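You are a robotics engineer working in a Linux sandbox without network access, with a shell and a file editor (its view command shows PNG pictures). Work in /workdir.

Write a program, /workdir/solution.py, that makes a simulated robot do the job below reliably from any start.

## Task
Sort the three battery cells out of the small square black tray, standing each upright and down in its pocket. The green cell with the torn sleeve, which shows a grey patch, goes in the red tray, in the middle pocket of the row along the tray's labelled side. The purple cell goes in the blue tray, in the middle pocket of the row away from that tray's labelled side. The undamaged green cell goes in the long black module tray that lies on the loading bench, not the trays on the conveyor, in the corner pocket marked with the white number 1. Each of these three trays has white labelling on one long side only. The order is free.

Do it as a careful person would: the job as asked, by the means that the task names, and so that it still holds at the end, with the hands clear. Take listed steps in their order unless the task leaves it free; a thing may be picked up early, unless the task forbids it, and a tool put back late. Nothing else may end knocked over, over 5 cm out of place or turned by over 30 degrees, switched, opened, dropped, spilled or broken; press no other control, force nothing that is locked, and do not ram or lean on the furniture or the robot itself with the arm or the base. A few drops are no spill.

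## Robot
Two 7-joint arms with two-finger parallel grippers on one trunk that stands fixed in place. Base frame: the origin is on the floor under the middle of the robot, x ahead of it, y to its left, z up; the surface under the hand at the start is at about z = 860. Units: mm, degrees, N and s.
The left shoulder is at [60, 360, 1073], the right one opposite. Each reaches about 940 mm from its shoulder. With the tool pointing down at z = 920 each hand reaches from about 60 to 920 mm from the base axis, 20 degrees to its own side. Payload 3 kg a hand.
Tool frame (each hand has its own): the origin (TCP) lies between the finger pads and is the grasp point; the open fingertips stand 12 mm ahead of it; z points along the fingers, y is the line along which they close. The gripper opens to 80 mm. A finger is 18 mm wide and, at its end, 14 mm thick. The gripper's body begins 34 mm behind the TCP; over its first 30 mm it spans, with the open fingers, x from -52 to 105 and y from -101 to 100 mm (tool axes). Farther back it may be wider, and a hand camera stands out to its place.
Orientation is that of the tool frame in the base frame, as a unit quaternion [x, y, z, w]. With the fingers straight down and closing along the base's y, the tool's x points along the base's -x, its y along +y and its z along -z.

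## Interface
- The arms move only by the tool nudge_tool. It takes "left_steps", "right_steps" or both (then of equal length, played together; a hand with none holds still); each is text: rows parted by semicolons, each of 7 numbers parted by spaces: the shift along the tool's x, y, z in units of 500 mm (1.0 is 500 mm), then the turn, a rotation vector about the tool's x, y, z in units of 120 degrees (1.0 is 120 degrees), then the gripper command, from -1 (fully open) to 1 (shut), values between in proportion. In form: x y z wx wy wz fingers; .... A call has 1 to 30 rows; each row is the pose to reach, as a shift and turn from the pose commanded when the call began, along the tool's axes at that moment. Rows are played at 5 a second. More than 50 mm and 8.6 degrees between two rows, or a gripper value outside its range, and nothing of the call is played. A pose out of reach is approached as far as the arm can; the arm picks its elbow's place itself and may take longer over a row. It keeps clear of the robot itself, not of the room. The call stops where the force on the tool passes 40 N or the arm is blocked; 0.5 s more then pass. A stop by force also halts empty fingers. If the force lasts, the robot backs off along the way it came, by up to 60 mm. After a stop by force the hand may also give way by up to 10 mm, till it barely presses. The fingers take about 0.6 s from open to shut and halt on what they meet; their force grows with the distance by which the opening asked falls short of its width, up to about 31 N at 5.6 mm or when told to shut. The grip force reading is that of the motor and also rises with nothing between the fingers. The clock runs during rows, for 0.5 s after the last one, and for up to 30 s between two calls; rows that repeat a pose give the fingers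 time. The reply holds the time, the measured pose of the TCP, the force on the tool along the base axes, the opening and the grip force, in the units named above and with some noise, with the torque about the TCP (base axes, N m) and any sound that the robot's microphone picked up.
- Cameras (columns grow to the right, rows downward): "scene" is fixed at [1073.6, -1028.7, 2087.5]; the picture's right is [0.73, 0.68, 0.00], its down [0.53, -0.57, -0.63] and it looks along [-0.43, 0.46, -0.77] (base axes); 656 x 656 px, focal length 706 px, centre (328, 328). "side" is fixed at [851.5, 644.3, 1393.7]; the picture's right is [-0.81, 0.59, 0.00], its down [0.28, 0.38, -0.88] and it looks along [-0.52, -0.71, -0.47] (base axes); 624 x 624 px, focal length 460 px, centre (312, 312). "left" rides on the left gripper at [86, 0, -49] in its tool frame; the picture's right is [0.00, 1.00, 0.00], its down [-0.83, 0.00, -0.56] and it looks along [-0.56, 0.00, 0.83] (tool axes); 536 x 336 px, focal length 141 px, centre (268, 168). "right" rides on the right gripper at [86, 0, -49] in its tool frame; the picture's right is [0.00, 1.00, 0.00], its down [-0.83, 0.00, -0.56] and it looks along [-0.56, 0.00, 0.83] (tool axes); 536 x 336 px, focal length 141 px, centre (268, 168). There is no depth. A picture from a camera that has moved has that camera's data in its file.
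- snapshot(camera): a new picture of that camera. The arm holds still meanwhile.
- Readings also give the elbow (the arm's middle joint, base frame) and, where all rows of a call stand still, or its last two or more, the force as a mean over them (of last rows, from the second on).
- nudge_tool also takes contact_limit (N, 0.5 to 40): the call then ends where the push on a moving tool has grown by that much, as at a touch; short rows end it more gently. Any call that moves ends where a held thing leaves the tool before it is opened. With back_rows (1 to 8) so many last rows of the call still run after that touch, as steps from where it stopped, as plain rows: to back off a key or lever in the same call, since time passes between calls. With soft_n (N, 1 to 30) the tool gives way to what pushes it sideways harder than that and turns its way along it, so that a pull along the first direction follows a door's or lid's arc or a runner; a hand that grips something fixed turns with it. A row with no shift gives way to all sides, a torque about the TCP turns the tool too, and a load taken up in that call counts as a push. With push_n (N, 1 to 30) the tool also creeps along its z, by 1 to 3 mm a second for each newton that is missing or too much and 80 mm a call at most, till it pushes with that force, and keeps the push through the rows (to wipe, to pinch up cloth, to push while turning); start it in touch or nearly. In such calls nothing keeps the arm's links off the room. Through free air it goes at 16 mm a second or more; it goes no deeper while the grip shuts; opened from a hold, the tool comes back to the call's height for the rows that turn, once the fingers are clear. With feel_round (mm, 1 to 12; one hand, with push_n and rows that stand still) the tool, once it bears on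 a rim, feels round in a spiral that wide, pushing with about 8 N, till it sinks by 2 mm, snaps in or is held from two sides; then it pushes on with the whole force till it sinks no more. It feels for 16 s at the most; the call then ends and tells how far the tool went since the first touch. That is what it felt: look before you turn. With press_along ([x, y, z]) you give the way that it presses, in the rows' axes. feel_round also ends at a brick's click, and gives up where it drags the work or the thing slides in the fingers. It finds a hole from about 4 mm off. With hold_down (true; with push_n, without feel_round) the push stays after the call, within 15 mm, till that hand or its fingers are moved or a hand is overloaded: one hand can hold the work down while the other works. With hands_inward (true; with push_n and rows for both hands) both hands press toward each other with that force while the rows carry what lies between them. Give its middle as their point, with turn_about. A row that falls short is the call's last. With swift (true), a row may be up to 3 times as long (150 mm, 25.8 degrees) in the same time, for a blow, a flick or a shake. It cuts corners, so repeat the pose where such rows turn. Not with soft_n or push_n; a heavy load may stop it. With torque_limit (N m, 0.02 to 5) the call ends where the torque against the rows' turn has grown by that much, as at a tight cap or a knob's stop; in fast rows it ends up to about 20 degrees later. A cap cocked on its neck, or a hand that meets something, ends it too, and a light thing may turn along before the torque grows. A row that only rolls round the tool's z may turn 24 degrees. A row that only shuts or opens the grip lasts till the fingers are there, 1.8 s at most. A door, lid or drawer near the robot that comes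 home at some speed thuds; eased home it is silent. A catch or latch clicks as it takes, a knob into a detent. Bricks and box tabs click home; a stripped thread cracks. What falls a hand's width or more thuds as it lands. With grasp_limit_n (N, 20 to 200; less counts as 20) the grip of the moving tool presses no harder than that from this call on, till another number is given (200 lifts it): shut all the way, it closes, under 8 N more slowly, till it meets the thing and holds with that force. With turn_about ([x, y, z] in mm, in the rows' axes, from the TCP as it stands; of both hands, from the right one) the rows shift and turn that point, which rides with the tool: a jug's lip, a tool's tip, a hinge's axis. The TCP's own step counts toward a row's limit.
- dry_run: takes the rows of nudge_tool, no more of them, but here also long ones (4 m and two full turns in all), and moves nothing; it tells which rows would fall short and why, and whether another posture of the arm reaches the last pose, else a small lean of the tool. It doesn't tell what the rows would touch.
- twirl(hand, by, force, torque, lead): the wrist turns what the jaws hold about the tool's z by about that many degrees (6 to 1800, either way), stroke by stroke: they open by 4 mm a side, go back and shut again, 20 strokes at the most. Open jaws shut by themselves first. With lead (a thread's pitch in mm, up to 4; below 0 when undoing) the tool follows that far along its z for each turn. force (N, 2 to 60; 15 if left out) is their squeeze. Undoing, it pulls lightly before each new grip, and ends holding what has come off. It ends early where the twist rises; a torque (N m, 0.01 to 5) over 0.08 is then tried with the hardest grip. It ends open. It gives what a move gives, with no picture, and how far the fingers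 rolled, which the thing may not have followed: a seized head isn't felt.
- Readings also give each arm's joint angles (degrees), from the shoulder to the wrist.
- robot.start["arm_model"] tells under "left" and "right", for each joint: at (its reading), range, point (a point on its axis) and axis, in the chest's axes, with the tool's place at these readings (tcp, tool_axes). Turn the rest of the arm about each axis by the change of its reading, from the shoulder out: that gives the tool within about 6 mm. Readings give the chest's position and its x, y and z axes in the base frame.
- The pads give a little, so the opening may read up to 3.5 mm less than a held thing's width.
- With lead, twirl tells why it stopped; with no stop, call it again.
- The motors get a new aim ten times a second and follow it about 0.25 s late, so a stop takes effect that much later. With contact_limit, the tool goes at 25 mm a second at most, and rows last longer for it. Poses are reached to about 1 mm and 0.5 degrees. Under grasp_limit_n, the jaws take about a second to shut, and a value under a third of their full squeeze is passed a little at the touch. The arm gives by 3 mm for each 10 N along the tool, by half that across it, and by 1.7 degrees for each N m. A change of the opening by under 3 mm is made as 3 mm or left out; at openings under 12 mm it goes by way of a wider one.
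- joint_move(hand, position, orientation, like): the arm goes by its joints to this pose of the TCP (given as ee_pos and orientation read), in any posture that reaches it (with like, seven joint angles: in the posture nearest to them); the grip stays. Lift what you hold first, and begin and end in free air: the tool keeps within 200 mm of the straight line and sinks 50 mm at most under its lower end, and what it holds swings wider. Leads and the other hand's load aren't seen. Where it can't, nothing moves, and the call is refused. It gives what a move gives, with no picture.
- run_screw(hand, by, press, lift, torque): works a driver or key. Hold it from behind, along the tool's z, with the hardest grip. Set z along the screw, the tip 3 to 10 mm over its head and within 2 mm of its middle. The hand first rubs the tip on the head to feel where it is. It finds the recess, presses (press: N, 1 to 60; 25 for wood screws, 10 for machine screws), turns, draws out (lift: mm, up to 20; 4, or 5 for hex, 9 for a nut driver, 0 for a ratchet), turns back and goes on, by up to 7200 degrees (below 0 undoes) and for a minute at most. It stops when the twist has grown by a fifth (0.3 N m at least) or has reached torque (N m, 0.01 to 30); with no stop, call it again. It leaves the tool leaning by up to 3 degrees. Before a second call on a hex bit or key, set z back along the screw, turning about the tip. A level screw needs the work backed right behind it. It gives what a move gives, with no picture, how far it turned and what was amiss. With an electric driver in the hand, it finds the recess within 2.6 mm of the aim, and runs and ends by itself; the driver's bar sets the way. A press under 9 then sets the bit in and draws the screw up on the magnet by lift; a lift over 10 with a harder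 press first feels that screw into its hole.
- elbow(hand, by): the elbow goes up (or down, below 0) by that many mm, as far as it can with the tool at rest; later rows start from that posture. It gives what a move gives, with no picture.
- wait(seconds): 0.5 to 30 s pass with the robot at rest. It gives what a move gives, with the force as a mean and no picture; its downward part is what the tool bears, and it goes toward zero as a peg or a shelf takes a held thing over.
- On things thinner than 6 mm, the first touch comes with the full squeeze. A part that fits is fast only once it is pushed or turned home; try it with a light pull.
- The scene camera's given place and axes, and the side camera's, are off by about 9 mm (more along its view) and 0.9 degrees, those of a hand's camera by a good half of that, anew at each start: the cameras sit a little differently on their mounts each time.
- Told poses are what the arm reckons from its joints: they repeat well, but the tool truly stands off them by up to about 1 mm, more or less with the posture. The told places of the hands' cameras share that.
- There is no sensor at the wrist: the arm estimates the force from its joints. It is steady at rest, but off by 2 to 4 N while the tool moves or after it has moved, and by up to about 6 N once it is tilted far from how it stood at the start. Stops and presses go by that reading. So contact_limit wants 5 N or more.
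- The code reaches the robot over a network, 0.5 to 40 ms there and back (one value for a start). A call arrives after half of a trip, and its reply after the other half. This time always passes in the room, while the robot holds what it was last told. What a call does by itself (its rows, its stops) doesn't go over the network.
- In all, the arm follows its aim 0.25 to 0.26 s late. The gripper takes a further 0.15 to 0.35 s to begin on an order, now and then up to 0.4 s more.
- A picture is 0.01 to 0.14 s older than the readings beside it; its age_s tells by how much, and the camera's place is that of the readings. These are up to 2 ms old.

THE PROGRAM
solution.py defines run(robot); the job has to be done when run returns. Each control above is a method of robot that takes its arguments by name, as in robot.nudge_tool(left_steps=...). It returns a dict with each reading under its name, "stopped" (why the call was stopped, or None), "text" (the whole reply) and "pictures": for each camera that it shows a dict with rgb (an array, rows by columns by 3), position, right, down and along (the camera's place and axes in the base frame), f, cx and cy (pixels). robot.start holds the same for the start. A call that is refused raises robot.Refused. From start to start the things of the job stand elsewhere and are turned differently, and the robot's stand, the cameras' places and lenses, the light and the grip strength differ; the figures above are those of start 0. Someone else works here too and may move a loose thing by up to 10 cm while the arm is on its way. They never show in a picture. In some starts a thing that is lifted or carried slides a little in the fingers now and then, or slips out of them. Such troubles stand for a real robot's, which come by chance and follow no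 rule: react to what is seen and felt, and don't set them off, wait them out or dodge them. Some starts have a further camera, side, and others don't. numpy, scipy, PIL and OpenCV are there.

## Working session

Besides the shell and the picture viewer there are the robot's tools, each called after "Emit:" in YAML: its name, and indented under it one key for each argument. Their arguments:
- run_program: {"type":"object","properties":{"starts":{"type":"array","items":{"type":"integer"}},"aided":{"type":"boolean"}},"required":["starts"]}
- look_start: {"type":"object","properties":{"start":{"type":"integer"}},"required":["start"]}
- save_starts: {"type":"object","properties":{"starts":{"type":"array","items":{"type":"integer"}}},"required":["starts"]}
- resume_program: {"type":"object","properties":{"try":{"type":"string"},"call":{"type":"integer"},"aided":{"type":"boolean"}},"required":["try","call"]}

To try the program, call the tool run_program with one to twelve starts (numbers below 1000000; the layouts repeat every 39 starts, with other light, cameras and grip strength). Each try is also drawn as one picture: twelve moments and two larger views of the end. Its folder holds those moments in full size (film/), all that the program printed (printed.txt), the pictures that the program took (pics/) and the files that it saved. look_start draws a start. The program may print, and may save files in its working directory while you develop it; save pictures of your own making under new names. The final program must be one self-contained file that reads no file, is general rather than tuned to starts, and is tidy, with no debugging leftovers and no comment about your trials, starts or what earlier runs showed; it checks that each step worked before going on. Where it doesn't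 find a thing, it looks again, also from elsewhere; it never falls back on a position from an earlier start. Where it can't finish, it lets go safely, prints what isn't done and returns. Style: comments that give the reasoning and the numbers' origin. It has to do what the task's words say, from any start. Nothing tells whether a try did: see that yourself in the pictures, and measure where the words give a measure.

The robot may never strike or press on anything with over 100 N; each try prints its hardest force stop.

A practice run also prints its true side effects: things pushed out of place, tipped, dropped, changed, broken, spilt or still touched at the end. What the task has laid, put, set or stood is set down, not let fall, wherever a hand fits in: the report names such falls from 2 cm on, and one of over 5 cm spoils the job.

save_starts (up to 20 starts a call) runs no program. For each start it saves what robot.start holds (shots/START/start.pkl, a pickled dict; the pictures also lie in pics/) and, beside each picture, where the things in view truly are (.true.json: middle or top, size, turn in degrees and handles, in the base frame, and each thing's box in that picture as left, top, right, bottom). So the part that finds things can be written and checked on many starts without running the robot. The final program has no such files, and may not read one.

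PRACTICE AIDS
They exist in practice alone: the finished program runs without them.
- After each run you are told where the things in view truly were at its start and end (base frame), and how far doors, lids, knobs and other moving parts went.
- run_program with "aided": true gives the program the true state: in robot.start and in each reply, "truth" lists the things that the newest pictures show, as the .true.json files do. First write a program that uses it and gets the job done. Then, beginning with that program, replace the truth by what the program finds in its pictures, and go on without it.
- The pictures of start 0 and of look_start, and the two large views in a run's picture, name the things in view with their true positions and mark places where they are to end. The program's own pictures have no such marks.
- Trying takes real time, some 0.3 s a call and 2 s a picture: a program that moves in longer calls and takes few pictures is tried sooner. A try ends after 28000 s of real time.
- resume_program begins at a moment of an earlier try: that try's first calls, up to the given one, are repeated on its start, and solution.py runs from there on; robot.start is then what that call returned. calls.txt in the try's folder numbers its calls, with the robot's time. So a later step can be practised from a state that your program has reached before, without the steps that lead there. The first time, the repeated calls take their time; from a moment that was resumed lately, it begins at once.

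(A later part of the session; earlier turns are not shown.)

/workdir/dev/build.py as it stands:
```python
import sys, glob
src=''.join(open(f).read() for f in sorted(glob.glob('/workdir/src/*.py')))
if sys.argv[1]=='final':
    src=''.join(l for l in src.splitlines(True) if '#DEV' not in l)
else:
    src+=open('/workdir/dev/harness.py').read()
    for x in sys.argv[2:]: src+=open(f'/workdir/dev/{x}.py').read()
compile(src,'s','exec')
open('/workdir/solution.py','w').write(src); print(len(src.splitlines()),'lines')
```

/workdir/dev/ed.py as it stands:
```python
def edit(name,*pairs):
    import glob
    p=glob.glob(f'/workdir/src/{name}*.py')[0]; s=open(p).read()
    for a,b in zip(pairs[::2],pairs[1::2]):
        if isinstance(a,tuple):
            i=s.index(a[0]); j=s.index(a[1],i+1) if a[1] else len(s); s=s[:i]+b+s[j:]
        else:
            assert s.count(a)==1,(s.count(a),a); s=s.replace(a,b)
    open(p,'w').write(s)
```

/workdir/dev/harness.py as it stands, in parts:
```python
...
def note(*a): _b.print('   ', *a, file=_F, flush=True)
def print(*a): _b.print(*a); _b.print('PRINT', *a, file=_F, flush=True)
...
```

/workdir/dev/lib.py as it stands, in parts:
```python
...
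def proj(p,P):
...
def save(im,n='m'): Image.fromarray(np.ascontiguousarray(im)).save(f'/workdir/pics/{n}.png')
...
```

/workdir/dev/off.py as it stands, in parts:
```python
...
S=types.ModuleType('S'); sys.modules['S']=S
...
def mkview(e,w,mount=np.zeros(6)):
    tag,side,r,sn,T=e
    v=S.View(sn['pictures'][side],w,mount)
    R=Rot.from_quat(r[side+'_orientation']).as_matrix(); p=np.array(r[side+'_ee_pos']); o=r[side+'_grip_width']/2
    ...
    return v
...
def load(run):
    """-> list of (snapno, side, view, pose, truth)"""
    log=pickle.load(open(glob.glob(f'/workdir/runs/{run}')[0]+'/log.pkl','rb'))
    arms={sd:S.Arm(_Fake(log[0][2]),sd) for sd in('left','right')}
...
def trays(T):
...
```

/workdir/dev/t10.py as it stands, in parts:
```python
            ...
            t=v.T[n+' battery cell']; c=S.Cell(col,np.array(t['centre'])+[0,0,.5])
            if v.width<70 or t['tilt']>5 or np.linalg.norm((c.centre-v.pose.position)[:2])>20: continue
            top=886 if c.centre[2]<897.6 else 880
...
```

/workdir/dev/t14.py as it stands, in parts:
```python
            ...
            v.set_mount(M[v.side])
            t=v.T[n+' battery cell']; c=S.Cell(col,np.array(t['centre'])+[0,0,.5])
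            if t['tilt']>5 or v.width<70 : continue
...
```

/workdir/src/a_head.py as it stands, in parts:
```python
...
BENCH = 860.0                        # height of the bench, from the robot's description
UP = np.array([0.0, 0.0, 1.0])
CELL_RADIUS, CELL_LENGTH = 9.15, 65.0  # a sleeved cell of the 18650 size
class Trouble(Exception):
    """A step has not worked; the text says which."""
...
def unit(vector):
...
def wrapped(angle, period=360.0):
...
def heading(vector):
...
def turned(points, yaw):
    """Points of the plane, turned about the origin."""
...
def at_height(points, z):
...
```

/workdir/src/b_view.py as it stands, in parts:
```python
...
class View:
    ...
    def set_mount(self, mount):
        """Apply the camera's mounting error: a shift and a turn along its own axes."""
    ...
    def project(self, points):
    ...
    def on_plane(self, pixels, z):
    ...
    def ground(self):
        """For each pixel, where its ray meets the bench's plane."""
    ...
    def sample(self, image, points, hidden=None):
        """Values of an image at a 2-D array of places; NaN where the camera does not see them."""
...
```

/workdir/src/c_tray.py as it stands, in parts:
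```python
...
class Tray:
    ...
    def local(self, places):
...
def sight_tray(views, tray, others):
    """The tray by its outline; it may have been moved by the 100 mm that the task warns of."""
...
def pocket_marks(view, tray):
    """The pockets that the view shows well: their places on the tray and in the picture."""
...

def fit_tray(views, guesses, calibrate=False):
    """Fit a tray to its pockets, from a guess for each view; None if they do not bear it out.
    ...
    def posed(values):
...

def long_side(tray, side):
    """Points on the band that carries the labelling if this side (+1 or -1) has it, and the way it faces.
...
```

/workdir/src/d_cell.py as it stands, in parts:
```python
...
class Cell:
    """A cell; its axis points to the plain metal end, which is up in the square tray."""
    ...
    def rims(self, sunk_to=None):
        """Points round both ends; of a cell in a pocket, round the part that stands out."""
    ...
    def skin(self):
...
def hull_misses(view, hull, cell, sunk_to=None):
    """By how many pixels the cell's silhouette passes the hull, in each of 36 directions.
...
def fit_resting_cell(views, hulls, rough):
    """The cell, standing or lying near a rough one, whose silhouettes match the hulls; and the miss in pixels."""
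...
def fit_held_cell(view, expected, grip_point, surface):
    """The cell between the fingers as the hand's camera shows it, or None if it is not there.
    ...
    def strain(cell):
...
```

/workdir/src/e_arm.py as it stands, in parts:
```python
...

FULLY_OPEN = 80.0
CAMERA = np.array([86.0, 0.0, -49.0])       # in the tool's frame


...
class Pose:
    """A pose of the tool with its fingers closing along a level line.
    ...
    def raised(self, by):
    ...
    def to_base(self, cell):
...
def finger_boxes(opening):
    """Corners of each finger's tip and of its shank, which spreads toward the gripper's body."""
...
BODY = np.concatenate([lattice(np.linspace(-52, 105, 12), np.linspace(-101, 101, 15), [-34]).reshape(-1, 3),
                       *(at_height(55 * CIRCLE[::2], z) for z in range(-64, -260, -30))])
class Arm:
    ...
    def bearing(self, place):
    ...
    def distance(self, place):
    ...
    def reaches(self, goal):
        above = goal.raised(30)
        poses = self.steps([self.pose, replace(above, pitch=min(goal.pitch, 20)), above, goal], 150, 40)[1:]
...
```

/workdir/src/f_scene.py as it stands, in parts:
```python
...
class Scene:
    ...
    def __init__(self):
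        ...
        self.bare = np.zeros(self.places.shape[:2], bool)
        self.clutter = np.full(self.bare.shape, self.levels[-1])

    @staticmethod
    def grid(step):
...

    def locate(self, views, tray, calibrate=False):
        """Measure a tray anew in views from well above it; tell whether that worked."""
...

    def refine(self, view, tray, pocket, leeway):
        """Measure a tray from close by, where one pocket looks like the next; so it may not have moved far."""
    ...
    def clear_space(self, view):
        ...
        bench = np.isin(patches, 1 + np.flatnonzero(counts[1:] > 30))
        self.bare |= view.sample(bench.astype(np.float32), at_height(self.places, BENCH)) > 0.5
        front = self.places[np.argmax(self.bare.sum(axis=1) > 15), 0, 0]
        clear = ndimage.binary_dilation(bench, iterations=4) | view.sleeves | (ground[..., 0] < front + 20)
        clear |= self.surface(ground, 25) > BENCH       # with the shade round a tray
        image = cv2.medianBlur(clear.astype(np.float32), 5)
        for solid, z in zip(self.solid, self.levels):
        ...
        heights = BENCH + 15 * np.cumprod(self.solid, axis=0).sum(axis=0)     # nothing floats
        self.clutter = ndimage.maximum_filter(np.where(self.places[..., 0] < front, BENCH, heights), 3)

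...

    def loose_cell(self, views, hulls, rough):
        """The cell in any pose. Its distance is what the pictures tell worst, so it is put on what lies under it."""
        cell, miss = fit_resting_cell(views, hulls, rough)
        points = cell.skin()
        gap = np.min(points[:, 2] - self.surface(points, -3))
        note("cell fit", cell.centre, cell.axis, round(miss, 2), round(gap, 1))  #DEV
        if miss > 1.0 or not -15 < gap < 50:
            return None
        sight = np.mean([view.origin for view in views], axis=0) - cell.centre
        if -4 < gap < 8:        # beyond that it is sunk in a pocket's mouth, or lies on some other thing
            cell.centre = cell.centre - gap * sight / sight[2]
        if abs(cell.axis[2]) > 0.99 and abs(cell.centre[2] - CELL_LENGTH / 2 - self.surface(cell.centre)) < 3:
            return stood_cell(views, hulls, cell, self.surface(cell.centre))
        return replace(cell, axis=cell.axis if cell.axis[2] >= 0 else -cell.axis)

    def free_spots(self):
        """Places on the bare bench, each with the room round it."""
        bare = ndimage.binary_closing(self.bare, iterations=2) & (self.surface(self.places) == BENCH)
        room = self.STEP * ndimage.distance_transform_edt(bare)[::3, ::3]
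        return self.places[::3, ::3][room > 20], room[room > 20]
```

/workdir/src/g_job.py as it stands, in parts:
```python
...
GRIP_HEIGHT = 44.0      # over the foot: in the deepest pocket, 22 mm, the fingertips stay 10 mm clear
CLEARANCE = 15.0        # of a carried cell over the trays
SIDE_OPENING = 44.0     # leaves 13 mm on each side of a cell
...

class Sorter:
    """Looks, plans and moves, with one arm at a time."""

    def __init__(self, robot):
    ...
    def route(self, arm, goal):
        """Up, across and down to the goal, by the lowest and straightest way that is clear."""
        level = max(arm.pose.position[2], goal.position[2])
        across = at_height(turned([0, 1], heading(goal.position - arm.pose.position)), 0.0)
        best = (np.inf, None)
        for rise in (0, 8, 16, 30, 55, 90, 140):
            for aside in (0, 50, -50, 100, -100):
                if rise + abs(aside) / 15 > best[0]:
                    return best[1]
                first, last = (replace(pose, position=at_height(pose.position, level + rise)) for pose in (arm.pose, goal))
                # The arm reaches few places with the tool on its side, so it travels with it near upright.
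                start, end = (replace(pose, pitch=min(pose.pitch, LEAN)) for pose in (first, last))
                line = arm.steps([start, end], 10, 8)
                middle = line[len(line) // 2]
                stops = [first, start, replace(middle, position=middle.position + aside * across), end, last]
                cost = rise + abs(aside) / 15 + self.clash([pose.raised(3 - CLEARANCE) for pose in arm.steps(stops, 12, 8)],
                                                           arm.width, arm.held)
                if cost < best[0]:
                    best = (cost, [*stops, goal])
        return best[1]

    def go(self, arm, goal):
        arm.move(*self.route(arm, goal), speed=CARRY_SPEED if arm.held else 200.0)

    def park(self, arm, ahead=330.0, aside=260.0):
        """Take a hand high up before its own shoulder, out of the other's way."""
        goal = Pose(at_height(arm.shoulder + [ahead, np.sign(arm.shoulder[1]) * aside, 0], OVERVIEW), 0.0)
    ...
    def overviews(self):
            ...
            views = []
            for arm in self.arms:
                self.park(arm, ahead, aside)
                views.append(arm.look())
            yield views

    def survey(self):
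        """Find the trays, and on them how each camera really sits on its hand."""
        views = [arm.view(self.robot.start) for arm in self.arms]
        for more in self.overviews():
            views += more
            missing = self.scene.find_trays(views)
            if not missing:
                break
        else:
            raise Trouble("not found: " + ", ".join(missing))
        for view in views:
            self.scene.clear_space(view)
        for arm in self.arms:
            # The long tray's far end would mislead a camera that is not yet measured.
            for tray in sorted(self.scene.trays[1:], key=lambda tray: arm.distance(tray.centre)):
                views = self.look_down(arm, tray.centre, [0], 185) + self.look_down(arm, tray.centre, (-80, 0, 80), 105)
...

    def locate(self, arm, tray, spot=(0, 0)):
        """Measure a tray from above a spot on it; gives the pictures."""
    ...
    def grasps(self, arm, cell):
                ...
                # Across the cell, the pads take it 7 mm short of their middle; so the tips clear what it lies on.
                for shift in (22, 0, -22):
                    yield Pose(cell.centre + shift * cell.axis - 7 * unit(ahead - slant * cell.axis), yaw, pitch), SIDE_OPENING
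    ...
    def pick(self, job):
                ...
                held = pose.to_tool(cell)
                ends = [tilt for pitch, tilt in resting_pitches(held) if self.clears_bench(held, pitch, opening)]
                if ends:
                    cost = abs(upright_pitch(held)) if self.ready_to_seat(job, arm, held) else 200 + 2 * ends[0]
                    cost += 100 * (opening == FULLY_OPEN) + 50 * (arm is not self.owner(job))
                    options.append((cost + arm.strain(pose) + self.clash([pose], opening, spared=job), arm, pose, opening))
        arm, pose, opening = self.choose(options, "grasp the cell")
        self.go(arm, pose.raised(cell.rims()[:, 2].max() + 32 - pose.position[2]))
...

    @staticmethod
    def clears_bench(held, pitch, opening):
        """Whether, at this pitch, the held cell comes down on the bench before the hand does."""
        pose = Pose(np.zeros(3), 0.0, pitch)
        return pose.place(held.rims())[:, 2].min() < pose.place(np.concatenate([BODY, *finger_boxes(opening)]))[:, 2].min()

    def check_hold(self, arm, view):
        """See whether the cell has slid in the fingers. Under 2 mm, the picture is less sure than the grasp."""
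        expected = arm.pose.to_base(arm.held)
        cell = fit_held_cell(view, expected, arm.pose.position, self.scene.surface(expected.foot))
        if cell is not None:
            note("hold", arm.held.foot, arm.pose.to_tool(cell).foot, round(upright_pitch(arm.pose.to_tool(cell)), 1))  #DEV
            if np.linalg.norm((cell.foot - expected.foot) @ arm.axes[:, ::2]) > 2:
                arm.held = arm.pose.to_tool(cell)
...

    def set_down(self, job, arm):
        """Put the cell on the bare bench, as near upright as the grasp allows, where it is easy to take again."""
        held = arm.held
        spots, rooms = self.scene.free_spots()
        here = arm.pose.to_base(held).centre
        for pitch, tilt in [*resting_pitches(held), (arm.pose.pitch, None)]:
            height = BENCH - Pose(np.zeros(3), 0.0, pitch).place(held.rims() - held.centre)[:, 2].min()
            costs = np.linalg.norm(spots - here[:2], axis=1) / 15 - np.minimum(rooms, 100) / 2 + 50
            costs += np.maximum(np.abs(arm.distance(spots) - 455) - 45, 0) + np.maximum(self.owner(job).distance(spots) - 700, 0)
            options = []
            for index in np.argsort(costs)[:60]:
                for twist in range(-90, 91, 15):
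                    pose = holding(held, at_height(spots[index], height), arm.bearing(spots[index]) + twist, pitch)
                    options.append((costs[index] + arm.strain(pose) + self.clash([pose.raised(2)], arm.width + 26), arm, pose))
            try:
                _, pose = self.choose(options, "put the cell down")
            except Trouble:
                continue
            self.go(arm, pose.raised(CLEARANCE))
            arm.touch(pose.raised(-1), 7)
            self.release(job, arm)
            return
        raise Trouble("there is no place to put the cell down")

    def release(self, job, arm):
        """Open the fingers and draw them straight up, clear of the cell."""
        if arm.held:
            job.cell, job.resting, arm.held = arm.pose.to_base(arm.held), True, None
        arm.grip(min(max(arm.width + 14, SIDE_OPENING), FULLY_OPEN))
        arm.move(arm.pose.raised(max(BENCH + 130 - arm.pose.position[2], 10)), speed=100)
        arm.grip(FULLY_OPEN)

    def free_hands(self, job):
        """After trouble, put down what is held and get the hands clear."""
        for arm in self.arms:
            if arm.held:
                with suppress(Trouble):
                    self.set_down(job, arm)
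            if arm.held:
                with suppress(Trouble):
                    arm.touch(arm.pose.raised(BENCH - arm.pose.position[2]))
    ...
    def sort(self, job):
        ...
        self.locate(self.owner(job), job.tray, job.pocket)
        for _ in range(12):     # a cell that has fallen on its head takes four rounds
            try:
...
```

View /workdir/pics/m.png

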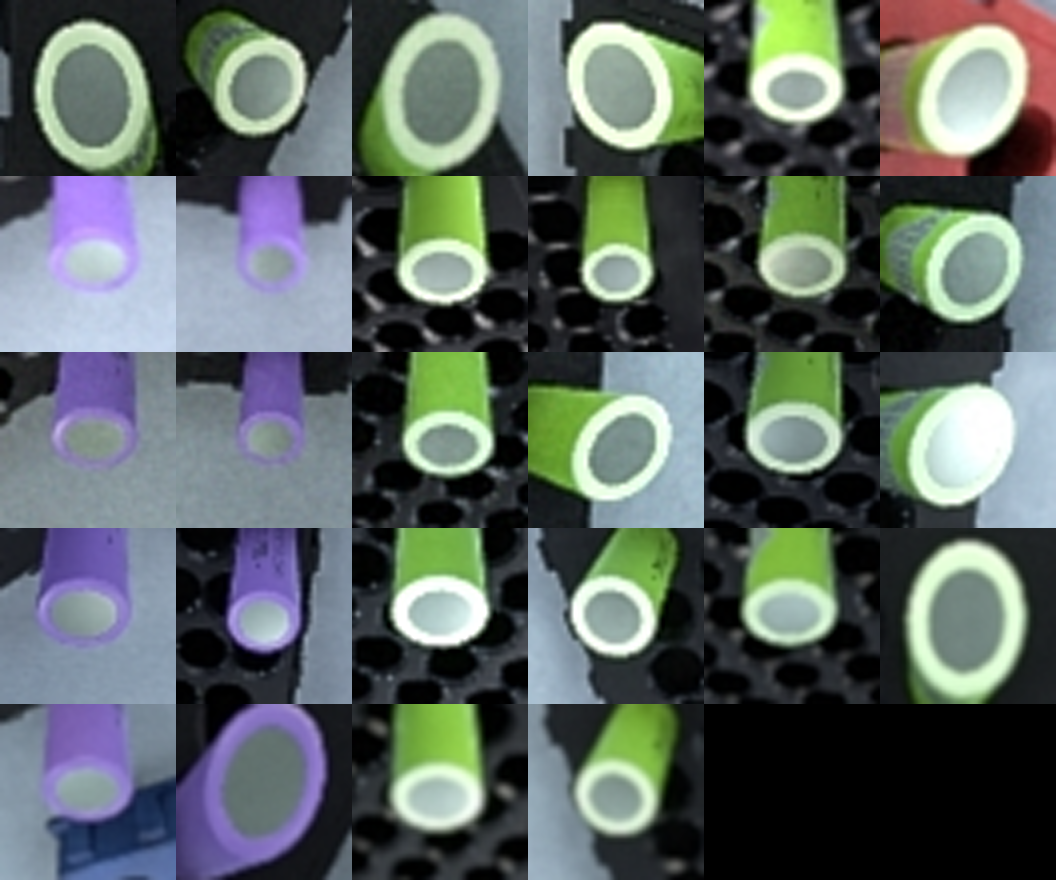

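```bash
cd /workdir/dev && cat > t15.py <<'E'
from off import *
ims=[]; keep=[]
for run in sorted(glob.glob('/workdir/runs/00[5678]_start*')):
    try: log=pickle.load(open(run+'/log.pkl','rb'))
    except Exception as e: print(run,e); continue
    cnt={}
    for e in log:
        if len(e)!=5: continue
        tag,side,r,sn,T=e
        p=sn['pictures'][side]
        for n in('torn','purple','green'):
            t=T.get(n+' battery cell')
            if t and t['tilt']>30:
                d=np.linalg.norm(np.array(t['centre'])-p['position'])
                if d<200 and cnt.get(n,0)<5:
                    u=np.round(proj(p,np.array(t['centre']))).astype(int)
                    im=p['rgb'][max(u[1]-45,0):u[1]+45,max(u[0]-45,0):u[0]+45]
                    if im.size==0: continue
                    im=cv2.resize(im,None,fx=2.4,fy=2.4,interpolation=cv2.INTER_CUBIC); cv2.putText(im,run[14:]+n,(2,12),0,.4,(255,0,0),1)
                    ims.append(im); cnt[n]=cnt.get(n,0)+1
    print(run,cnt)
save(grid(ims[:25],5))
E
python3 t15.py
```

```text
/workdir/runs/005_start0 {}
/workdir/runs/005_start2 {'green': 1}
/workdir/runs/005_start4 {}
/workdir/runs/005_start5 {'purple': 1, 'green': 1}
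/workdir/runs/005_start6 {'green': 1}
/workdir/runs/005_start7 {'green': 1}
/workdir/runs/005_start8 {'green': 1}
/workdir/runs/005_start9 {}
/workdir/runs/006_start2 [Errno 2] No such file or directory: '/workdir/runs/006_start2/log.pkl'
/workdir/runs/007_start8 [Errno 2] No such file or directory: '/workdir/runs/007_start8/log.pkl'
/workdir/runs/008_start8 [Errno 2] No such file or directory: '/workdir/runs/008_start8/log.pkl'
```

View /workdir/pics/m.png

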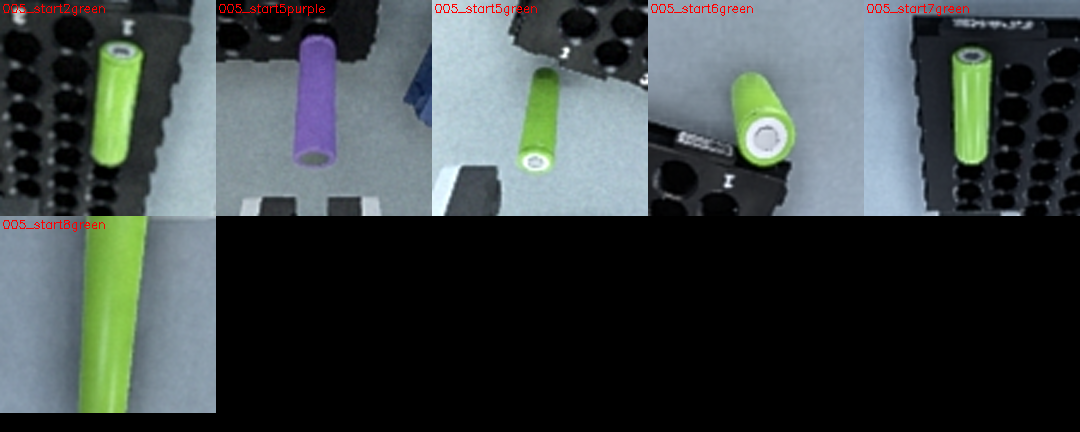

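```bash
cd /workdir/dev && python3 - <<'E'
from ed import edit
edit('c_',
'''    # Weak priors; the description gives a hand camera some 5 mm and 0.5 degrees of error.
    spread = np.array([30, 30, 10, 4, 4, 4, 0.2, 0.2, 0.2])[:9 if calibrate else 3]''',
'''    # Weak priors; the description gives a hand camera some 5 mm, more along its view, and 0.5 degrees of error.
    spread = np.array([30, 30, 10, 4, 4, 8, 0.3, 0.3, 0.3])[:9 if calibrate else 3]''',
'''    return posed(values) if miss < 1.2 else None''',
'''    return posed(values) if miss < 2 else None      # the right pockets miss by under 1, wrong ones by 7''')
edit('d_',
('def stood_cell','def side_edges'),
'''def settled_cell(views, hulls, rough, surface):
    """The same for a cell that is known to stand or to lie on a surface, which leaves its place and heading to fit."""
    def cell(values):
        if abs(rough.axis[2]) > 0.5:
            return Cell(rough.colour, at_height(values, surface + CELL_LENGTH / 2))
        return Cell(rough.colour, at_height(values, surface + CELL_RADIUS), at_height(turned([1, 0], values[2]), 0.0))

    return cell(least_squares(
        lambda values: np.concatenate([hull_misses(view, hull, cell(values)) for view, hull in zip(views, hulls)]),
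        [*rough.centre[:2], heading(rough.axis)], loss="soft_l1").x)


''')
E
cat > t13.py <<'E'
from off import *
calls,L,H,sc=pickle.load(open('/tmp/lying.pkl','rb'))
for views,hulls,rough,r in L:
    t=min((views[-1].T[n+' battery cell'] for n in('torn','green')),key=lambda t:np.linalg.norm(t['centre']-rough.centre))
    c,m=S.fit_resting_cell(views,hulls,rough)
    c2=S.settled_cell(views,hulls,c,sc.surface(c.centre))
    m2=np.abs(np.concatenate([S.hull_misses(v,h,c2) for v,h in zip(views,hulls)])).mean()
    print(t['tilt'],c.centre-t['centre'],round(c.axis[2],2),round(m,2),'|',c2.centre-t['centre'],round(S.wrapped(S.heading(c2.axis)-t['yaw']-90,180),1),round(m2,2))
E
python3 t13.py
```

```text
90 [-1.1   0.84  3.67] 0.29 0.72 | [ 0.72 -0.04  0.15] -0.0 0.84
90 [ 1.04 -0.99 -2.79] 0.01 0.45 | [ 0.46 -0.46  0.15] -0.2 0.64
90 [ 0.13 -0.   -0.74] 0.08 0.31 | [-0.13  0.14  0.15] -0.3 0.64
90 [-0.14 -1.11 -1.18] -0.09 0.38 | [-0.47 -0.83  0.15] -0.1 0.76
90 [-0.01 -0.82 -0.07] -0.11 0.4 | [-0.09 -0.81  0.15] -0.2 0.83
90 [-0.36 -0.15 -0.38] 0.12 0.43 | [-0.5  -0.1   0.15] -0.4 0.9
90 [ 0.43 -0.8  -1.32] 0.09 0.42 | [ 0.09 -0.59  0.15] 0.4 0.82
90 [ 0.05 -0.65 -0.46] 0.11 0.41 | [-0.14 -0.47  0.15] -0.4 0.84
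90 [-0.11 -0.81 -0.52] -0.1 0.37 | [-0.35 -0.71  0.15] 0.5 0.78
90 [-0.16 -0.    0.07] 0.12 0.36 | [-0.31  0.11  0.15] -0.1 0.78
90 [-0.56 -1.19 -1.09] 0.11 0.34 | [-0.93 -0.92  0.15] 0.3 0.83
90 [ 0.08 -0.83 -1.24] 0.09 0.42 | [-0.27 -0.63  0.15] 0.4 0.82
90 [ 0.04 -0.05 -2.53] -0.05 0.32 | [-1.23  0.83  0.15] 0.4 0.48
90 [-0.51 -0.67  0.17] -0.11 0.39 | [-0.66 -0.64  0.15] 0.3 0.78
90 [-0.88 -0.79 -1.16] -0.1 0.3 | [-1.71 -0.82  0.15] 0.2 0.73
90 [-0.5  -0.81 -1.67] -0.11 0.48 | [-0.81 -0.98  0.15] 0.6 0.88
90 [-0.98 -0.85 -0.88] -0.1 0.36 | [-1.48 -0.88  0.15] 0.1 0.77
90 [-0.25 -0.83 -1.13] 0.11 0.35 | [-0.7  -0.81  0.15] 0.1 0.81
90 [-0.85 -0.13 -0.45] 0.14 0.49 | [-0.92 -0.3   0.15] 0.0 0.91
90 [-1.24 -0.91 -0.13] -0.11 0.48 | [-1.4  -0.89  0.15] 0.2 0.84
180 [-0.18 -0.09  5.63] 1.0 0.2 | [ 1.15 -0.16  0.5 ] 75.0 0.44
90 [-0.02 -0.4  -0.99] 0.14 0.73 | [-0.11 -0.4   0.15] 0.1 1.04
90 [-0.03 -1.25  0.1 ] 0.12 0.4 | [-0.11 -1.24  0.15] 0.4 0.8
```

```bash
cd /workdir/dev && python3 - <<'E'
from ed import edit
edit('f_',
('    def locate(self, views','    def refine('),
'''    def locate(self, views, tray):
        """Measure a tray anew in views from well above it; tell whether that worked."""
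        sighted = sight_tray(views, tray, self.others(tray))
        return any(self.update(tray, fit_tray(views, [rough] * len(views))) for rough in lookalikes(sighted))

    def calibrate(self, views, tray):
        """How the camera really sits on its hand, from views of a tray; None if they do not bear any mounting out.

        It can be off by 20 mm along its view, which alters the scale so much that the search has to start nearer.
        """
        for along in (0, 10, -10, 20, -20):
            for rough in lookalikes(tray):
                for view in views:
                    view.set_mount([0, 0, along, 0, 0, 0])
                if fit_tray(views, [sight_tray([view], rough, self.others(tray)) for view in views], calibrate=True):
                    return views[0].mount
        return None

''',
'''        self.clutter = np.full(self.bare.shape, self.levels[-1])
''','''        self.clutter = np.full(self.bare.shape, self.levels[-1])
        self.front = 0.0            # x of the bench's front edge
''',
'''        self.bare |= view.sample(bench.astype(np.float32), at_height(self.places, BENCH)) > 0.5
        front = self.places[np.argmax(self.bare.sum(axis=1) > 15), 0, 0]
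        clear = ndimage.binary_dilation(bench, iterations=4) | view.sleeves | (ground[..., 0] < front + 20)
''','''        self.bare |= view.sample(bench.astype(np.float32), at_height(self.places, BENCH)) > 0.5
        widths = self.bare.sum(axis=1)      # a patch of glare on the floor is narrow beside the bench
        self.front = self.places[np.argmax(widths > 0.4 * widths.max()), 0, 0]
        clear = ndimage.binary_dilation(bench, iterations=4) | view.sleeves | (ground[..., 0] < self.front + 20)
''',
'self.places[..., 0] < front, BENCH','self.places[..., 0] < self.front, BENCH',
('    def loose_cell','    def free_spots'),
'''    def loose_cell(self, views, hulls, rough):
        """The cell in any pose. Its distance is what the pictures tell worst, so it is put on what lies under it."""
        cell, miss = fit_resting_cell(views, hulls, rough)
        points, surface = cell.skin(), self.surface(cell.centre)
        gap = np.min(points[:, 2] - self.surface(points, -3))
        note("cell fit", cell.centre, cell.axis, round(miss, 2), round(gap, 1))  #DEV
        if miss > 1.2 or not -15 < gap < 50:
            return None
        # The free fit is good to 6 mm and 9 degrees; a cell that leans on a tray slopes by 18 degrees or more.
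        slope, height = abs(90 - cell.tilt), cell.centre[2] - surface
        if slope < 12 and abs(height - CELL_RADIUS) < 7 or slope > 80 and abs(height - CELL_LENGTH / 2) < 7:
            return settled_cell(views, hulls, cell, surface)
        sight = np.mean([view.origin for view in views], axis=0) - cell.centre
        if -4 < gap < 8:        # beyond that it is sunk in a pocket's mouth, or lies on some other thing
            cell.centre = cell.centre - gap * sight / sight[2]
        return replace(cell, axis=cell.axis if cell.axis[2] >= 0 else -cell.axis)

''',
'''        room = self.STEP * ndimage.distance_transform_edt(bare)[::3, ::3]''',
'''        room = self.STEP * ndimage.distance_transform_edt(bare & (self.places[..., 0] > self.front))[::3, ::3]''')
edit('c_',
('def fit_tray','def long_side'),
'''def lookalikes(tray):
    """The poses that share the tray's outline but not its pockets: the square tray's sides differ by only 4 mm."""
    return [tray, replace(tray, yaw=tray.yaw + 90)] if np.ptp(tray.size) < 10 else [tray]


def fit_tray(views, guesses, calibrate=False):
    """Fit a tray to its pockets, from a guess for each view; None if they do not bear it out.

    To calibrate, the camera's mounting is fitted too and left in the views,
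    which must then have been taken with the hand turned differently.
    """
    # Weak priors; the description gives a hand camera some 5 mm, more along its view, and 0.5 degrees of error.
    spread = np.array([30, 30, 10, 4, 4, 8, 0.3, 0.3, 0.3])[:9 if calibrate else 3]

    def posed(values):
        return replace(guesses[0], centre=guesses[0].centre + values[:2], yaw=guesses[0].yaw + values[2])

    def misses(values):
        if calibrate:
            for view in views:
                view.set_mount(values[3:])
        tray = posed(values)
        return np.concatenate([tray.local(view.on_plane(pixels, tray.rim[1])) - pockets
                               for view, (pockets, pixels) in zip(views, marks)])

    for _ in range(2):      # the second round finds the pockets that the guesses were too far from
        marks = [pocket_marks(view, guess) for view, guess in zip(views, guesses)]
        if sum(len(pockets) >= 2 for pockets, _ in marks) < (len(views) if calibrate else 1):
            note("fit_tray: few marks", guesses[0].name)  #DEV
            return None
        values = least_squares(lambda v: np.r_[misses(v).ravel() / 0.4, v / spread], 0 * spread, loss="soft_l1").x
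        miss = np.percentile(np.linalg.norm(misses(values), axis=1), 70)
        note("fit_tray", guesses[0].name, round(miss, 2), [len(m[0]) for m in marks], values)  #DEV
        if miss > 2:        # the right pockets miss by about 0.5, wrong ones by 7
            return None
        guesses = [posed(values)] * len(views)
    return guesses[0]


''')
edit('g_',
('        level = max(arm.pose','    def go('),
'''        level = max(arm.pose.position[2], goal.position[2])
        across = at_height(turned([0, 1], heading(goal.position - arm.pose.position)), 0.0)
        # A cell is rather carried round things than over them: should it slip, it must not fall far.
        ways = [((30 if arm.held else 1) * rise + abs(aside) / 15, rise, aside, share)
                for rise in (0, 8, 16, 30, 55, 90, 140) for aside in (0, 50, -50, 100, -100)
                for share in ((0.5, 0.15, 0.85) if aside and arm.held else (0.5,))]
        best = (np.inf, None)
        for cost, rise, aside, share in sorted(ways):
            if cost > best[0]:
                break
            first, last = (replace(pose, position=at_height(pose.position, level + rise)) for pose in (arm.pose, goal))
            # The arm reaches few places with the tool on its side, so it travels with it near upright.
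            start, end = (replace(pose, pitch=min(pose.pitch, LEAN)) for pose in (first, last))
            line = arm.steps([start, end], 10, 8)
            bend = line[int(share * len(line))]
            stops = [first, start, replace(bend, position=bend.position + aside * across), end, last]
            if arm.held and aside and stops[2].position[0] < self.scene.front + 40:
                continue
            cost += self.clash([pose.raised(3 - CLEARANCE) for pose in arm.steps(stops, 12, 8)], arm.width, arm.held)
            if cost < best[0]:
                best = (cost, [*stops, goal])
        return best[1]

''',
('''        for arm in self.arms:
            # The long tray's far''','    def locate(self, arm'),
'''        for arm in self.arms:
            self.calibrate(arm)

    def calibrate(self, arm):
        """Measure the camera on the nearest tray that serves; the long one is last, as only its end is in view."""
        module, *small = self.scene.trays
        targets = sorted(((tray, tray.centre) for tray in small), key=lambda target: arm.distance(target[1]))
        targets.append((module, min(module.place([[0, -180], [0, 180]], BENCH), key=arm.distance)))
        for tray, place in targets:
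            with suppress(Trouble):
                views = self.look_down(arm, place, [0], 185) + self.look_down(arm, place, (-80, 0, 80), 105)
                mount = self.scene.calibrate(views, tray)
                if mount is not None:
                    note("mount", arm.side, mount)  #DEV
                    arm.mount = mount
                    self.scene.locate(views, tray)
                    return
        raise Trouble(f"the {arm.side} camera could not be measured")

''',
'''                    cost += 100 * (opening == FULLY_OPEN) + 50 * (arm is not self.owner(job))
''','''                    cost += 100 * (opening == FULLY_OPEN) + 50 * (arm is not self.owner(job))
                    cost += (np.linalg.norm((cell.centre - pose.position)[:2]) + abs(pose.pitch)) / 4     # less droop
''',
('''        expected = arm.pose.to_base(arm.held)
        cell = fit_held''','''        if cell is not None:
            note("hold"'''),
'''        expected = arm.pose.to_base(arm.held)
        if abs(unit(CAMERA) @ arm.held.axis) > 0.8:     # seen end on, its outline tells nothing
            return None
        cell = fit_held_cell(view, expected, arm.pose.position, self.scene.surface(expected.foot))
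''',
('    def set_down','    def free_hands'),
'''    def set_down(self, job, arm):
        """Put the cell on the bare bench, as near upright as the grasp allows, where it is easy to take again.

        The arm can lay the tool on its side between 410 and 500 mm from its shoulder.
        """
        held = arm.held
        spots, rooms = self.scene.free_spots()
        costs = np.linalg.norm(spots - arm.pose.position[:2], axis=1) / 15 + np.maximum(100 - rooms, 0) / 2
        costs += np.maximum(np.abs(arm.distance(spots) - 455) - 45, 0)
        costs += np.maximum(self.owner(job).distance(spots) - 700, 0)
        for pitch, tilt in [*resting_pitches(held), (arm.pose.pitch, None)]:
            if tilt is not None and not clears_bench(held, pitch, arm.width + 26):
                continue
            height = BENCH - Pose(np.zeros(3), 0.0, pitch).place(held.rims() - held.centre)[:, 2].min()
            options = []
            for index in np.argsort(costs)[:60]:
                for twist in range(-180, 180, 15):
                    pose = holding(held, at_height(spots[index], height), arm.bearing(spots[index]) + twist, pitch)
                    cost = costs[index] + arm.strain(pose) + self.clash([pose.raised(2)], arm.width + 26)
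                    options.append((cost + (self.awkwardness(arm, pose.to_base(held)) if tilt == 90 else 0), arm, pose))
            try:
                _, pose = self.choose(options, "put the cell down")
            except Trouble:
                continue
            self.go(arm, pose.raised(CLEARANCE))
            arm.touch(pose.raised(-1 if tilt == 90 else -8), 7)     # a standing cell may have slid up in the fingers
            self.release(job, arm)
            return
        raise Trouble("there is no place to put the cell down")

    def awkwardness(self, arm, cell):
        """A cost for the two poses that stand a lying cell up: taking it by its head, and pitching a quarter turn."""
        yaw = heading(cell.axis) + 180
        poses = [Pose(cell.centre + END_GRIP * cell.axis + 8 * UP, yaw, -20.0), Pose(cell.centre + 50 * UP, yaw, 70.0)]
        return min(sum(map(arm.strain, poses)) + 3 * max(abs(arm.twist(poses[1])) - 40, 0)
                   + self.clash(poses, SIDE_OPENING), 500)

    def release(self, job, arm):
        """Open the fingers and draw them straight up, till their tips are clear of a cell that stands on a tray."""
        if arm.held:
            job.cell, job.resting, arm.held = arm.pose.to_base(arm.held), True, None
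        arm.grip(min(max(arm.width + 14, SIDE_OPENING), FULLY_OPEN))
        arm.move(arm.pose.raised(np.clip(BENCH + 115 - arm.pose.position[2], 10, APPROACH)), speed=100)
        arm.grip(FULLY_OPEN)

''',
('''    @staticmethod
    def clears_bench''','    def check_hold'),'',
'if self.clears_bench(held, pitch, opening)]','if clears_bench(held, pitch, opening)]',
'''

class Sorter:''','''

def clears_bench(held, pitch, opening):
    """Whether, at this pitch, the held cell comes down on the bench before the hand does."""
    pose = Pose(np.zeros(3), 0.0, pitch)
    return pose.place(held.rims())[:, 2].min() < pose.place(np.concatenate([BODY, *finger_boxes(opening)]))[:, 2].min()


class Sorter:''',
'for shift in (22, 0, -22):','for shift in (END_GRIP, 0, -END_GRIP):',
'''CLEARANCE = 15.0 ''','''END_GRIP = 22.0         # from the cell's middle: the pads, 18 mm wide, are still wholly on it
CLEARANCE = 15.0 ''',
'for _ in range(12):     # a cell that has fallen on its head takes four rounds','for _ in range(30):     # a cell that has fallen on its head takes five rounds, and it may fall again')
edit('e_','''        above = goal.raised(30)''','''        above = goal.raised(APPROACH)''',
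'''FULLY_OPEN = 80.0
''','''FULLY_OPEN = 80.0
APPROACH = 45.0                             # from this far over a grasp, the fingertips are 12 mm clear of the cell
''')
E
grep -n "rims()\[:, 2\].max() + 32" ../src/g_job.py
cat > t11.py <<'E'
from off import *
import time
for run,sl,k in (('011_start14',slice(7,11),'red'),('011_start7',slice(7,11),'square'),('011_start9',slice(7,11),'square')):
  V=load(run)
  for off in ([0,0,0],[5,8,21],[-6,-8,-21]):
    sc=S.Scene(); T=trays(V[10].T)
    for t,kk in zip(sc.trays,('module','square','red','blue')): t.centre=T[kk].centre+8; t.yaw=T[kk].yaw+(90 if kk=='square' else 0)
    import copy
    vs=[copy.copy(v) for v in V[sl]]
    for v in vs: v.told_origin=v.told_origin-v.told_axes@off
    S.note=lambda *a:None; t0=time.time()
    print(run,off,sc.calibrate(vs,sc.trays[['module','square','red'].index(k)]),round(time.time()-t0,1))
E
python3 t11.py
```

```text
290:        self.go(arm, pose.raised(cell.rims()[:, 2].max() + 32 - pose.position[2]))
011_start14 [0, 0, 0] [ 1.2   6.17 21.3  -0.17 -0.24 -0.16] 0.3
011_start14 [5, 8, 21] [ 6.15 14.16 42.29 -0.17 -0.22 -0.18] 1.1
011_start14 [-6, -8, -21] [-4.71 -1.79  0.32 -0.15 -0.27 -0.13] 0.3
011_start7 [0, 0, 0] [ 0.42  0.54  0.71 -0.05  0.04  0.02] 1.3
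011_start7 [5, 8, 21] [ 5.37  8.52 21.71 -0.06  0.06 -0.  ] 1.3
011_start7 [-6, -8, -21] [ -5.52  -7.46 -20.24  -0.05   0.02   0.03] 1.3
011_start9 [0, 0, 0] [ 2.33  4.64  3.55  0.25 -0.02  0.  ] 1.3
011_start9 [5, 8, 21] [ 7.27 12.64 24.55  0.25 -0.01  0.  ] 1.3
011_start9 [-6, -8, -21] [ -3.62  -3.35 -17.45   0.26  -0.05   0.03] 3.6
```

```bash
cd /workdir/dev && cat > droptest.py <<'E'


# ---- DROP TEST: open the fingers once somewhere along each cell's first carry
_seat = Sorter.seat; _dropped = set(); _rng = None; _ends = []
def seat(self, job, arm):
    global _rng
    if _rng is None: _rng = np.random.default_rng(int(abs(self.robot.start['left_ee_pos'][0] * 1000 + self.robot.start['pictures']['left']['rgb'].sum())))
    if job.name not in _dropped:
        _dropped.add(job.name)
        goal = holding(arm.held, job.tray.place(job.pocket, job.tray.top + CLEARANCE + CELL_LENGTH / 2), arm.pose.yaw, arm.pose.pitch)
        poses = arm.steps([arm.pose, *self.route(arm, goal)], 12, 8)
        k = max(3, int(len(poses) * _rng.uniform(0.05, 1.0)))
        arm.move(*poses[:k - 1], speed=100)
        arm.opening = 24
        note('DROP', poses[k - 1].position)
        arm.move(*poses[k - 1:k + 3], speed=60)
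        arm.grip(24)
    return _seat(self, job, arm)
Sorter.seat = seat
E
cat > ends.py <<'E'


_find = Sorter.find; _seen = set()
def find(self, job):
    _find(self, job)
    if job.tumbled and 80 < job.cell.tilt < 100 and job.name not in _seen:
        _seen.add(job.name)
        for sg in (1, -1):
            c = replace(job.cell, axis=sg * job.cell.axis)
            with suppress(Trouble):
                v = self.look_from(c.head, heading(c.axis), 85)
                _ends.append((job.name, self.robot.np, c.centre, c.axis, v.mount)); _pickle.dump(_ends, open('ends.pkl', 'wb'))
Sorter.find = find
E
cd .. && python3 dev/build.py dev droptest ends
```

```text
1451 lines
```

Emit:
run_program:
  starts: [9,10,14]
  aided: true

```text
start 9: the program ran to its end; ended at 1413 s after 1315 calls; force stops 0; side effects: near cell on the floor; near cell was dropped, not set down; picture: runs/012_start9/film.png
truly, at the start (base frame, mm): torn battery cell middle [411.0, -38.0, 898.0], turned -179.0 degrees; reject tray middle front pocket top [399.0, 207.0, 864.0], turned 109.0 degrees; purple battery cell middle [556.0, -38.0, 898.0], turned 178.0 degrees; sample tray middle back pocket top [628.0, 291.0, 864.0], turned 143.0 degrees; green battery cell middle [401.0, -162.0, 898.0], turned 180.0 degrees; module tray front left corner pocket top [485.0, -733.0, 866.0], turned -14.0 degrees; module tray middle [478.0, -489.0, 870.0], turned -14.0 degrees; reject tray middle [405.0, 190.0, 873.0], turned 109.0 degrees; spare tray middle [478.0, -100.0, 870.0], turned 180.0 degrees; sample tray middle [614.0, 302.0, 873.0], turned 143.0 degrees
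truly, at the end (base frame, mm): torn battery cell middle [436.0, 404.0, 869.0], turned -68.0 degrees; reject tray middle front pocket top [399.0, 207.0, 864.0], turned 109.0 degrees; purple battery cell middle [628.0, 292.0, 896.0], turned -178.0 degrees; sample tray middle back pocket top [628.0, 291.0, 864.0], turned 143.0 degrees; green battery cell middle [340.0, 42.0, 32.0], turned 47.0 degrees; module tray front left corner pocket top [485.0, -733.0, 866.0], turned -14.0 degrees; module tray middle [478.0, -489.0, 870.0], turned -14.0 degrees
truly, parts that move: tester power switch turns from 0 (shut) to 90 (open) degrees: 0 at the start, 0 to 0 on the way, 0 at the end; tester contact lid turns from 0 (shut) to 100 (open) degrees: 100 at the start, 100 to 100 on the way, 100 at the end; charger start button slides from 0 (shut) to 4 (open) mm: -0 at the start, -0 to -0 on the way, -0 at the end; scan button slides from 0 (shut) to 4 (open) mm: -0 at the start, -0 to -0 on the way, -0 at the end; charger mode switch turns from -60 (shut) to 60 (open) degrees: 0 at the start, 0 to 0 on the way, 0 at the end; kitchen scale tare button slides from 0 (shut) to 2 (open) mm: -0 at the start, -0 to -0 on the way, -0 at the end
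torn green cell: the cell has left the fingers; looking again
torn green cell: the cell has moved; looking again
Not done: the torn green cell: too many tries
purple cell: the cell has left the fingers; looking again
The purple cell stands in its pocket of the blue tray.
undamaged green cell: the cell has left the fingers; looking again
Not done: the undamaged green cell: it is nowhere to be seen on the bench

start 10: the program ran to its end; ended at 1457 s after 1664 calls; force stops 0; side effects: none; picture: runs/012_start10/film.png
truly, at the start (base frame, mm): torn battery cell middle [436.0, 112.0, 898.0], turned -179.0 degrees; reject tray middle front pocket top [527.0, 416.0, 864.0], turned -168.0 degrees; purple battery cell middle [580.0, 111.0, 898.0], turned 178.0 degrees; sample tray middle back pocket top [755.0, 213.0, 864.0], turned -89.0 degrees; green battery cell middle [425.0, -12.0, 898.0], turned 180.0 degrees; module tray front left corner pocket top [623.0, -587.0, 866.0], turned 7.0 degrees; module tray middle [528.0, -362.0, 870.0], turned 7.0 degrees; spare tray middle [502.0, 50.0, 870.0], turned 180.0 degrees; kitchen scale tare button middle [759.0, -295.0, 879.0], slid to -0.0 (shut 0.0, open 2.0); reject tray middle [544.0, 420.0, 873.0], turned -168.0 degrees; sample tray middle [755.0, 195.0, 873.0], turned -89.0 degrees; kitchen scale middle [845.0, -240.0, 869.0], turned -90.0 degrees
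truly, at the end (base frame, mm): torn battery cell middle [460.0, 284.0, 869.0], turned 109.0 degrees; reject tray middle front pocket top [527.0, 416.0, 864.0], turned -168.0 degrees; purple battery cell middle [755.0, 212.0, 896.0], turned -59.0 degrees; sample tray middle back pocket top [755.0, 212.0, 864.0], turned -88.0 degrees; green battery cell middle [622.0, -586.0, 898.0], turned 16.0 degrees; module tray front left corner pocket top [623.0, -587.0, 866.0], turned 7.0 degrees; reject tray middle [544.0, 420.0, 873.0], turned -168.0 degrees; module tray middle [528.0, -362.0, 870.0], turned 7.0 degrees; tester power switch middle [724.0, 551.0, 912.0], turned to 0.0 degrees (shut 0.0, open 90.0); charger start button middle [705.0, -766.0, 904.0], slid to -0.0 (shut 0.0, open 4.0)
truly, parts that move: kitchen scale tare button slides from 0 (shut) to 2 (open) mm: -0 at the start, -0 to -0 on the way, -0 at the end; tester power switch turns from 0 (shut) to 90 (open) degrees: 0 at the start, 0 to 0 on the way, 0 at the end; charger start button slides from 0 (shut) to 4 (open) mm: -0 at the start, -0 to -0 on the way, -0 at the end; tester contact lid turns from 0 (shut) to 100 (open) degrees: 100 at the start, 100 to 100 on the way, 100 at the end; charger mode switch turns from -60 (shut) to 60 (open) degrees: 0 at the start, 0 to 0 on the way, 0 at the end; scan button slides from 0 (shut) to 4 (open) mm: -0 at the start, -0 to -0 on the way, -0 at the end; charger lid turns from 0 (shut) to 100 (open) degrees: 100 at the start, 100 to 100 on the way, 100 at the end
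torn green cell: the cell has left the fingers; looking again
torn green cell: the cell has left the fingers; looking again
torn green cell: the cell has left the fingers; looking again
torn green cell: the cell has left the fingers; looking again
torn green cell: the cell has left the fingers; looking again
torn green cell: the cell has left the fingers; looking again
torn green cell: the cell has left the fingers; looking again
torn green cell: the cell has left the fingers; looking again
Not done: the torn green cell: too many tries
purple cell: the cell has left the fingers; looking again
purple cell: the cell has left the fingers; looking again
The purple cell stands in its pocket of the blue tray.
undamaged green cell: the cell has left the fingers; looking again
The undamaged green cell stands in its pocket of the module tray.

start 14: the program ran to its end; ended at 1846 s after 1890 calls; force stops 0; side effects: none; picture: runs/012_start14/film.png
truly, at the start (base frame, mm): torn battery cell middle [647.0, -38.0, 898.0], turned -179.0 degrees; reject tray middle front pocket top [522.0, 59.0, 864.0], turned 20.0 degrees; purple battery cell middle [791.0, -39.0, 898.0], turned 178.0 degrees; sample tray middle back pocket top [770.0, 390.0, 864.0], turned -93.0 degrees; green battery cell middle [636.0, -162.0, 898.0], turned 180.0 degrees; module tray front left corner pocket top [539.0, -327.0, 866.0], turned -171.0 degrees; spare tray middle [714.0, -100.0, 870.0], turned 180.0 degrees; reject tray middle [505.0, 53.0, 873.0], turned 20.0 degrees; sample tray middle [769.0, 372.0, 873.0], turned -93.0 degrees; module tray middle [642.0, -548.0, 870.0], turned -171.0 degrees
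truly, at the end (base frame, mm): torn battery cell middle [518.0, 60.0, 896.0], turned -152.0 degrees; reject tray middle front pocket top [519.0, 60.0, 864.0], turned 20.0 degrees; purple battery cell middle [769.0, 390.0, 896.0], turned -42.0 degrees; sample tray middle back pocket top [770.0, 390.0, 864.0], turned -92.0 degrees; green battery cell middle [536.0, -326.0, 898.0], turned 174.0 degrees; module tray front left corner pocket top [536.0, -326.0, 866.0], turned -171.0 degrees; module tray middle [640.0, -547.0, 870.0], turned -171.0 degrees
truly, parts that move: tester power switch turns from 0 (shut) to 90 (open) degrees: 0 at the start, 0 to 0 on the way, 0 at the end; tester contact lid turns from 0 (shut) to 100 (open) degrees: 100 at the start, 100 to 100 on the way, 100 at the end; kitchen scale tare button slides from 0 (shut) to 2 (open) mm: -0 at the start, -0 to -0 on the way, -0 at the end
torn green cell: the cell has left the fingers; looking again
torn green cell: the cell has left the fingers; looking again
torn green cell: the cell has left the fingers; looking again
torn green cell: the cell has left the fingers; looking again
torn green cell: the cell has left the fingers; looking again
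torn green cell: the cell has left the fingers; looking again
The torn green cell stands in its pocket of the red tray.
purple cell: the cell has left the fingers; looking again
purple cell: the cell has left the fingers; looking again
purple cell: the cell has left the fingers; looking again
purple cell: the cell has left the fingers; looking again
purple cell: the cell has left the fingers; looking again
purple cell: the cell has left the fingers; looking again
purple cell: the cell has left the fingers; looking again
purple cell: the cell has left the fingers; looking again
purple cell: the cell has left the fingers; looking again
purple cell: the cell has left the fingers; looking again
purple cell: the cell has left the fingers; looking again
purple cell: the cell has left the fingers; looking again
purple cell: the cell has left the fingers; looking again
purple cell: the cell has left the fingers; looking again
The purple cell stands in its pocket of the blue tray.
undamaged green cell: the cell has left the fingers; looking again
undamaged green cell: the cell has left the fingers; looking again
undamaged green cell: the cell has left the fingers; looking again
The undamaged green cell stands in its pocket of the module tray.
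```

```bash
cd /workdir/dev && cat > t16.py <<'E'
from off import *
ims=[]; keep=[]
for run in sorted(sum((glob.glob(f'/workdir/runs/{a}*') for a in sys.argv[1:]),[])):
    try: E=pickle.load(open(run+'/ends.pkl','rb'))
    except: continue
    V=load(run.split('/')[-1])
    for name,n,c,a,m in E:
        v=V[n]; v.set_mount(m); c=S.Cell('purple' if 'purple' in name else 'green',c,a)
        u=np.round(v.project(c.head)).astype(int)
        im=cv2.resize(v.raw['rgb'][u[1]-25:u[1]+25,u[0]-25:u[0]+25],None,fx=4,fy=4,interpolation=cv2.INTER_CUBIC)
        cv2.putText(im,f'{len(ims)} '+run[23:]+name[:4],(2,14),0,.5,(255,0,0),1); ims.append(im); keep.append((run,name,v,c))
save(grid(ims,6)); pickle.dump(keep,open('/tmp/ends.pkl','wb'))
E
python3 t16.py 012
```

```text
Traceback (most recent call last):
  File "/workdir/dev/t16.py", line 10, in <module>
    im=cv2.resize(v.raw['rgb'][u[1]-25:u[1]+25,u[0]-25:u[0]+25],None,fx=4,fy=4,interpolation=cv2.INTER_CUBIC)
cv2.error: OpenCV(4.12.0) /io/opencv/modules/imgproc/src/resize.cpp:4208: error: (-215:Assertion failed) !ssize.empty() in function 'resize'
```

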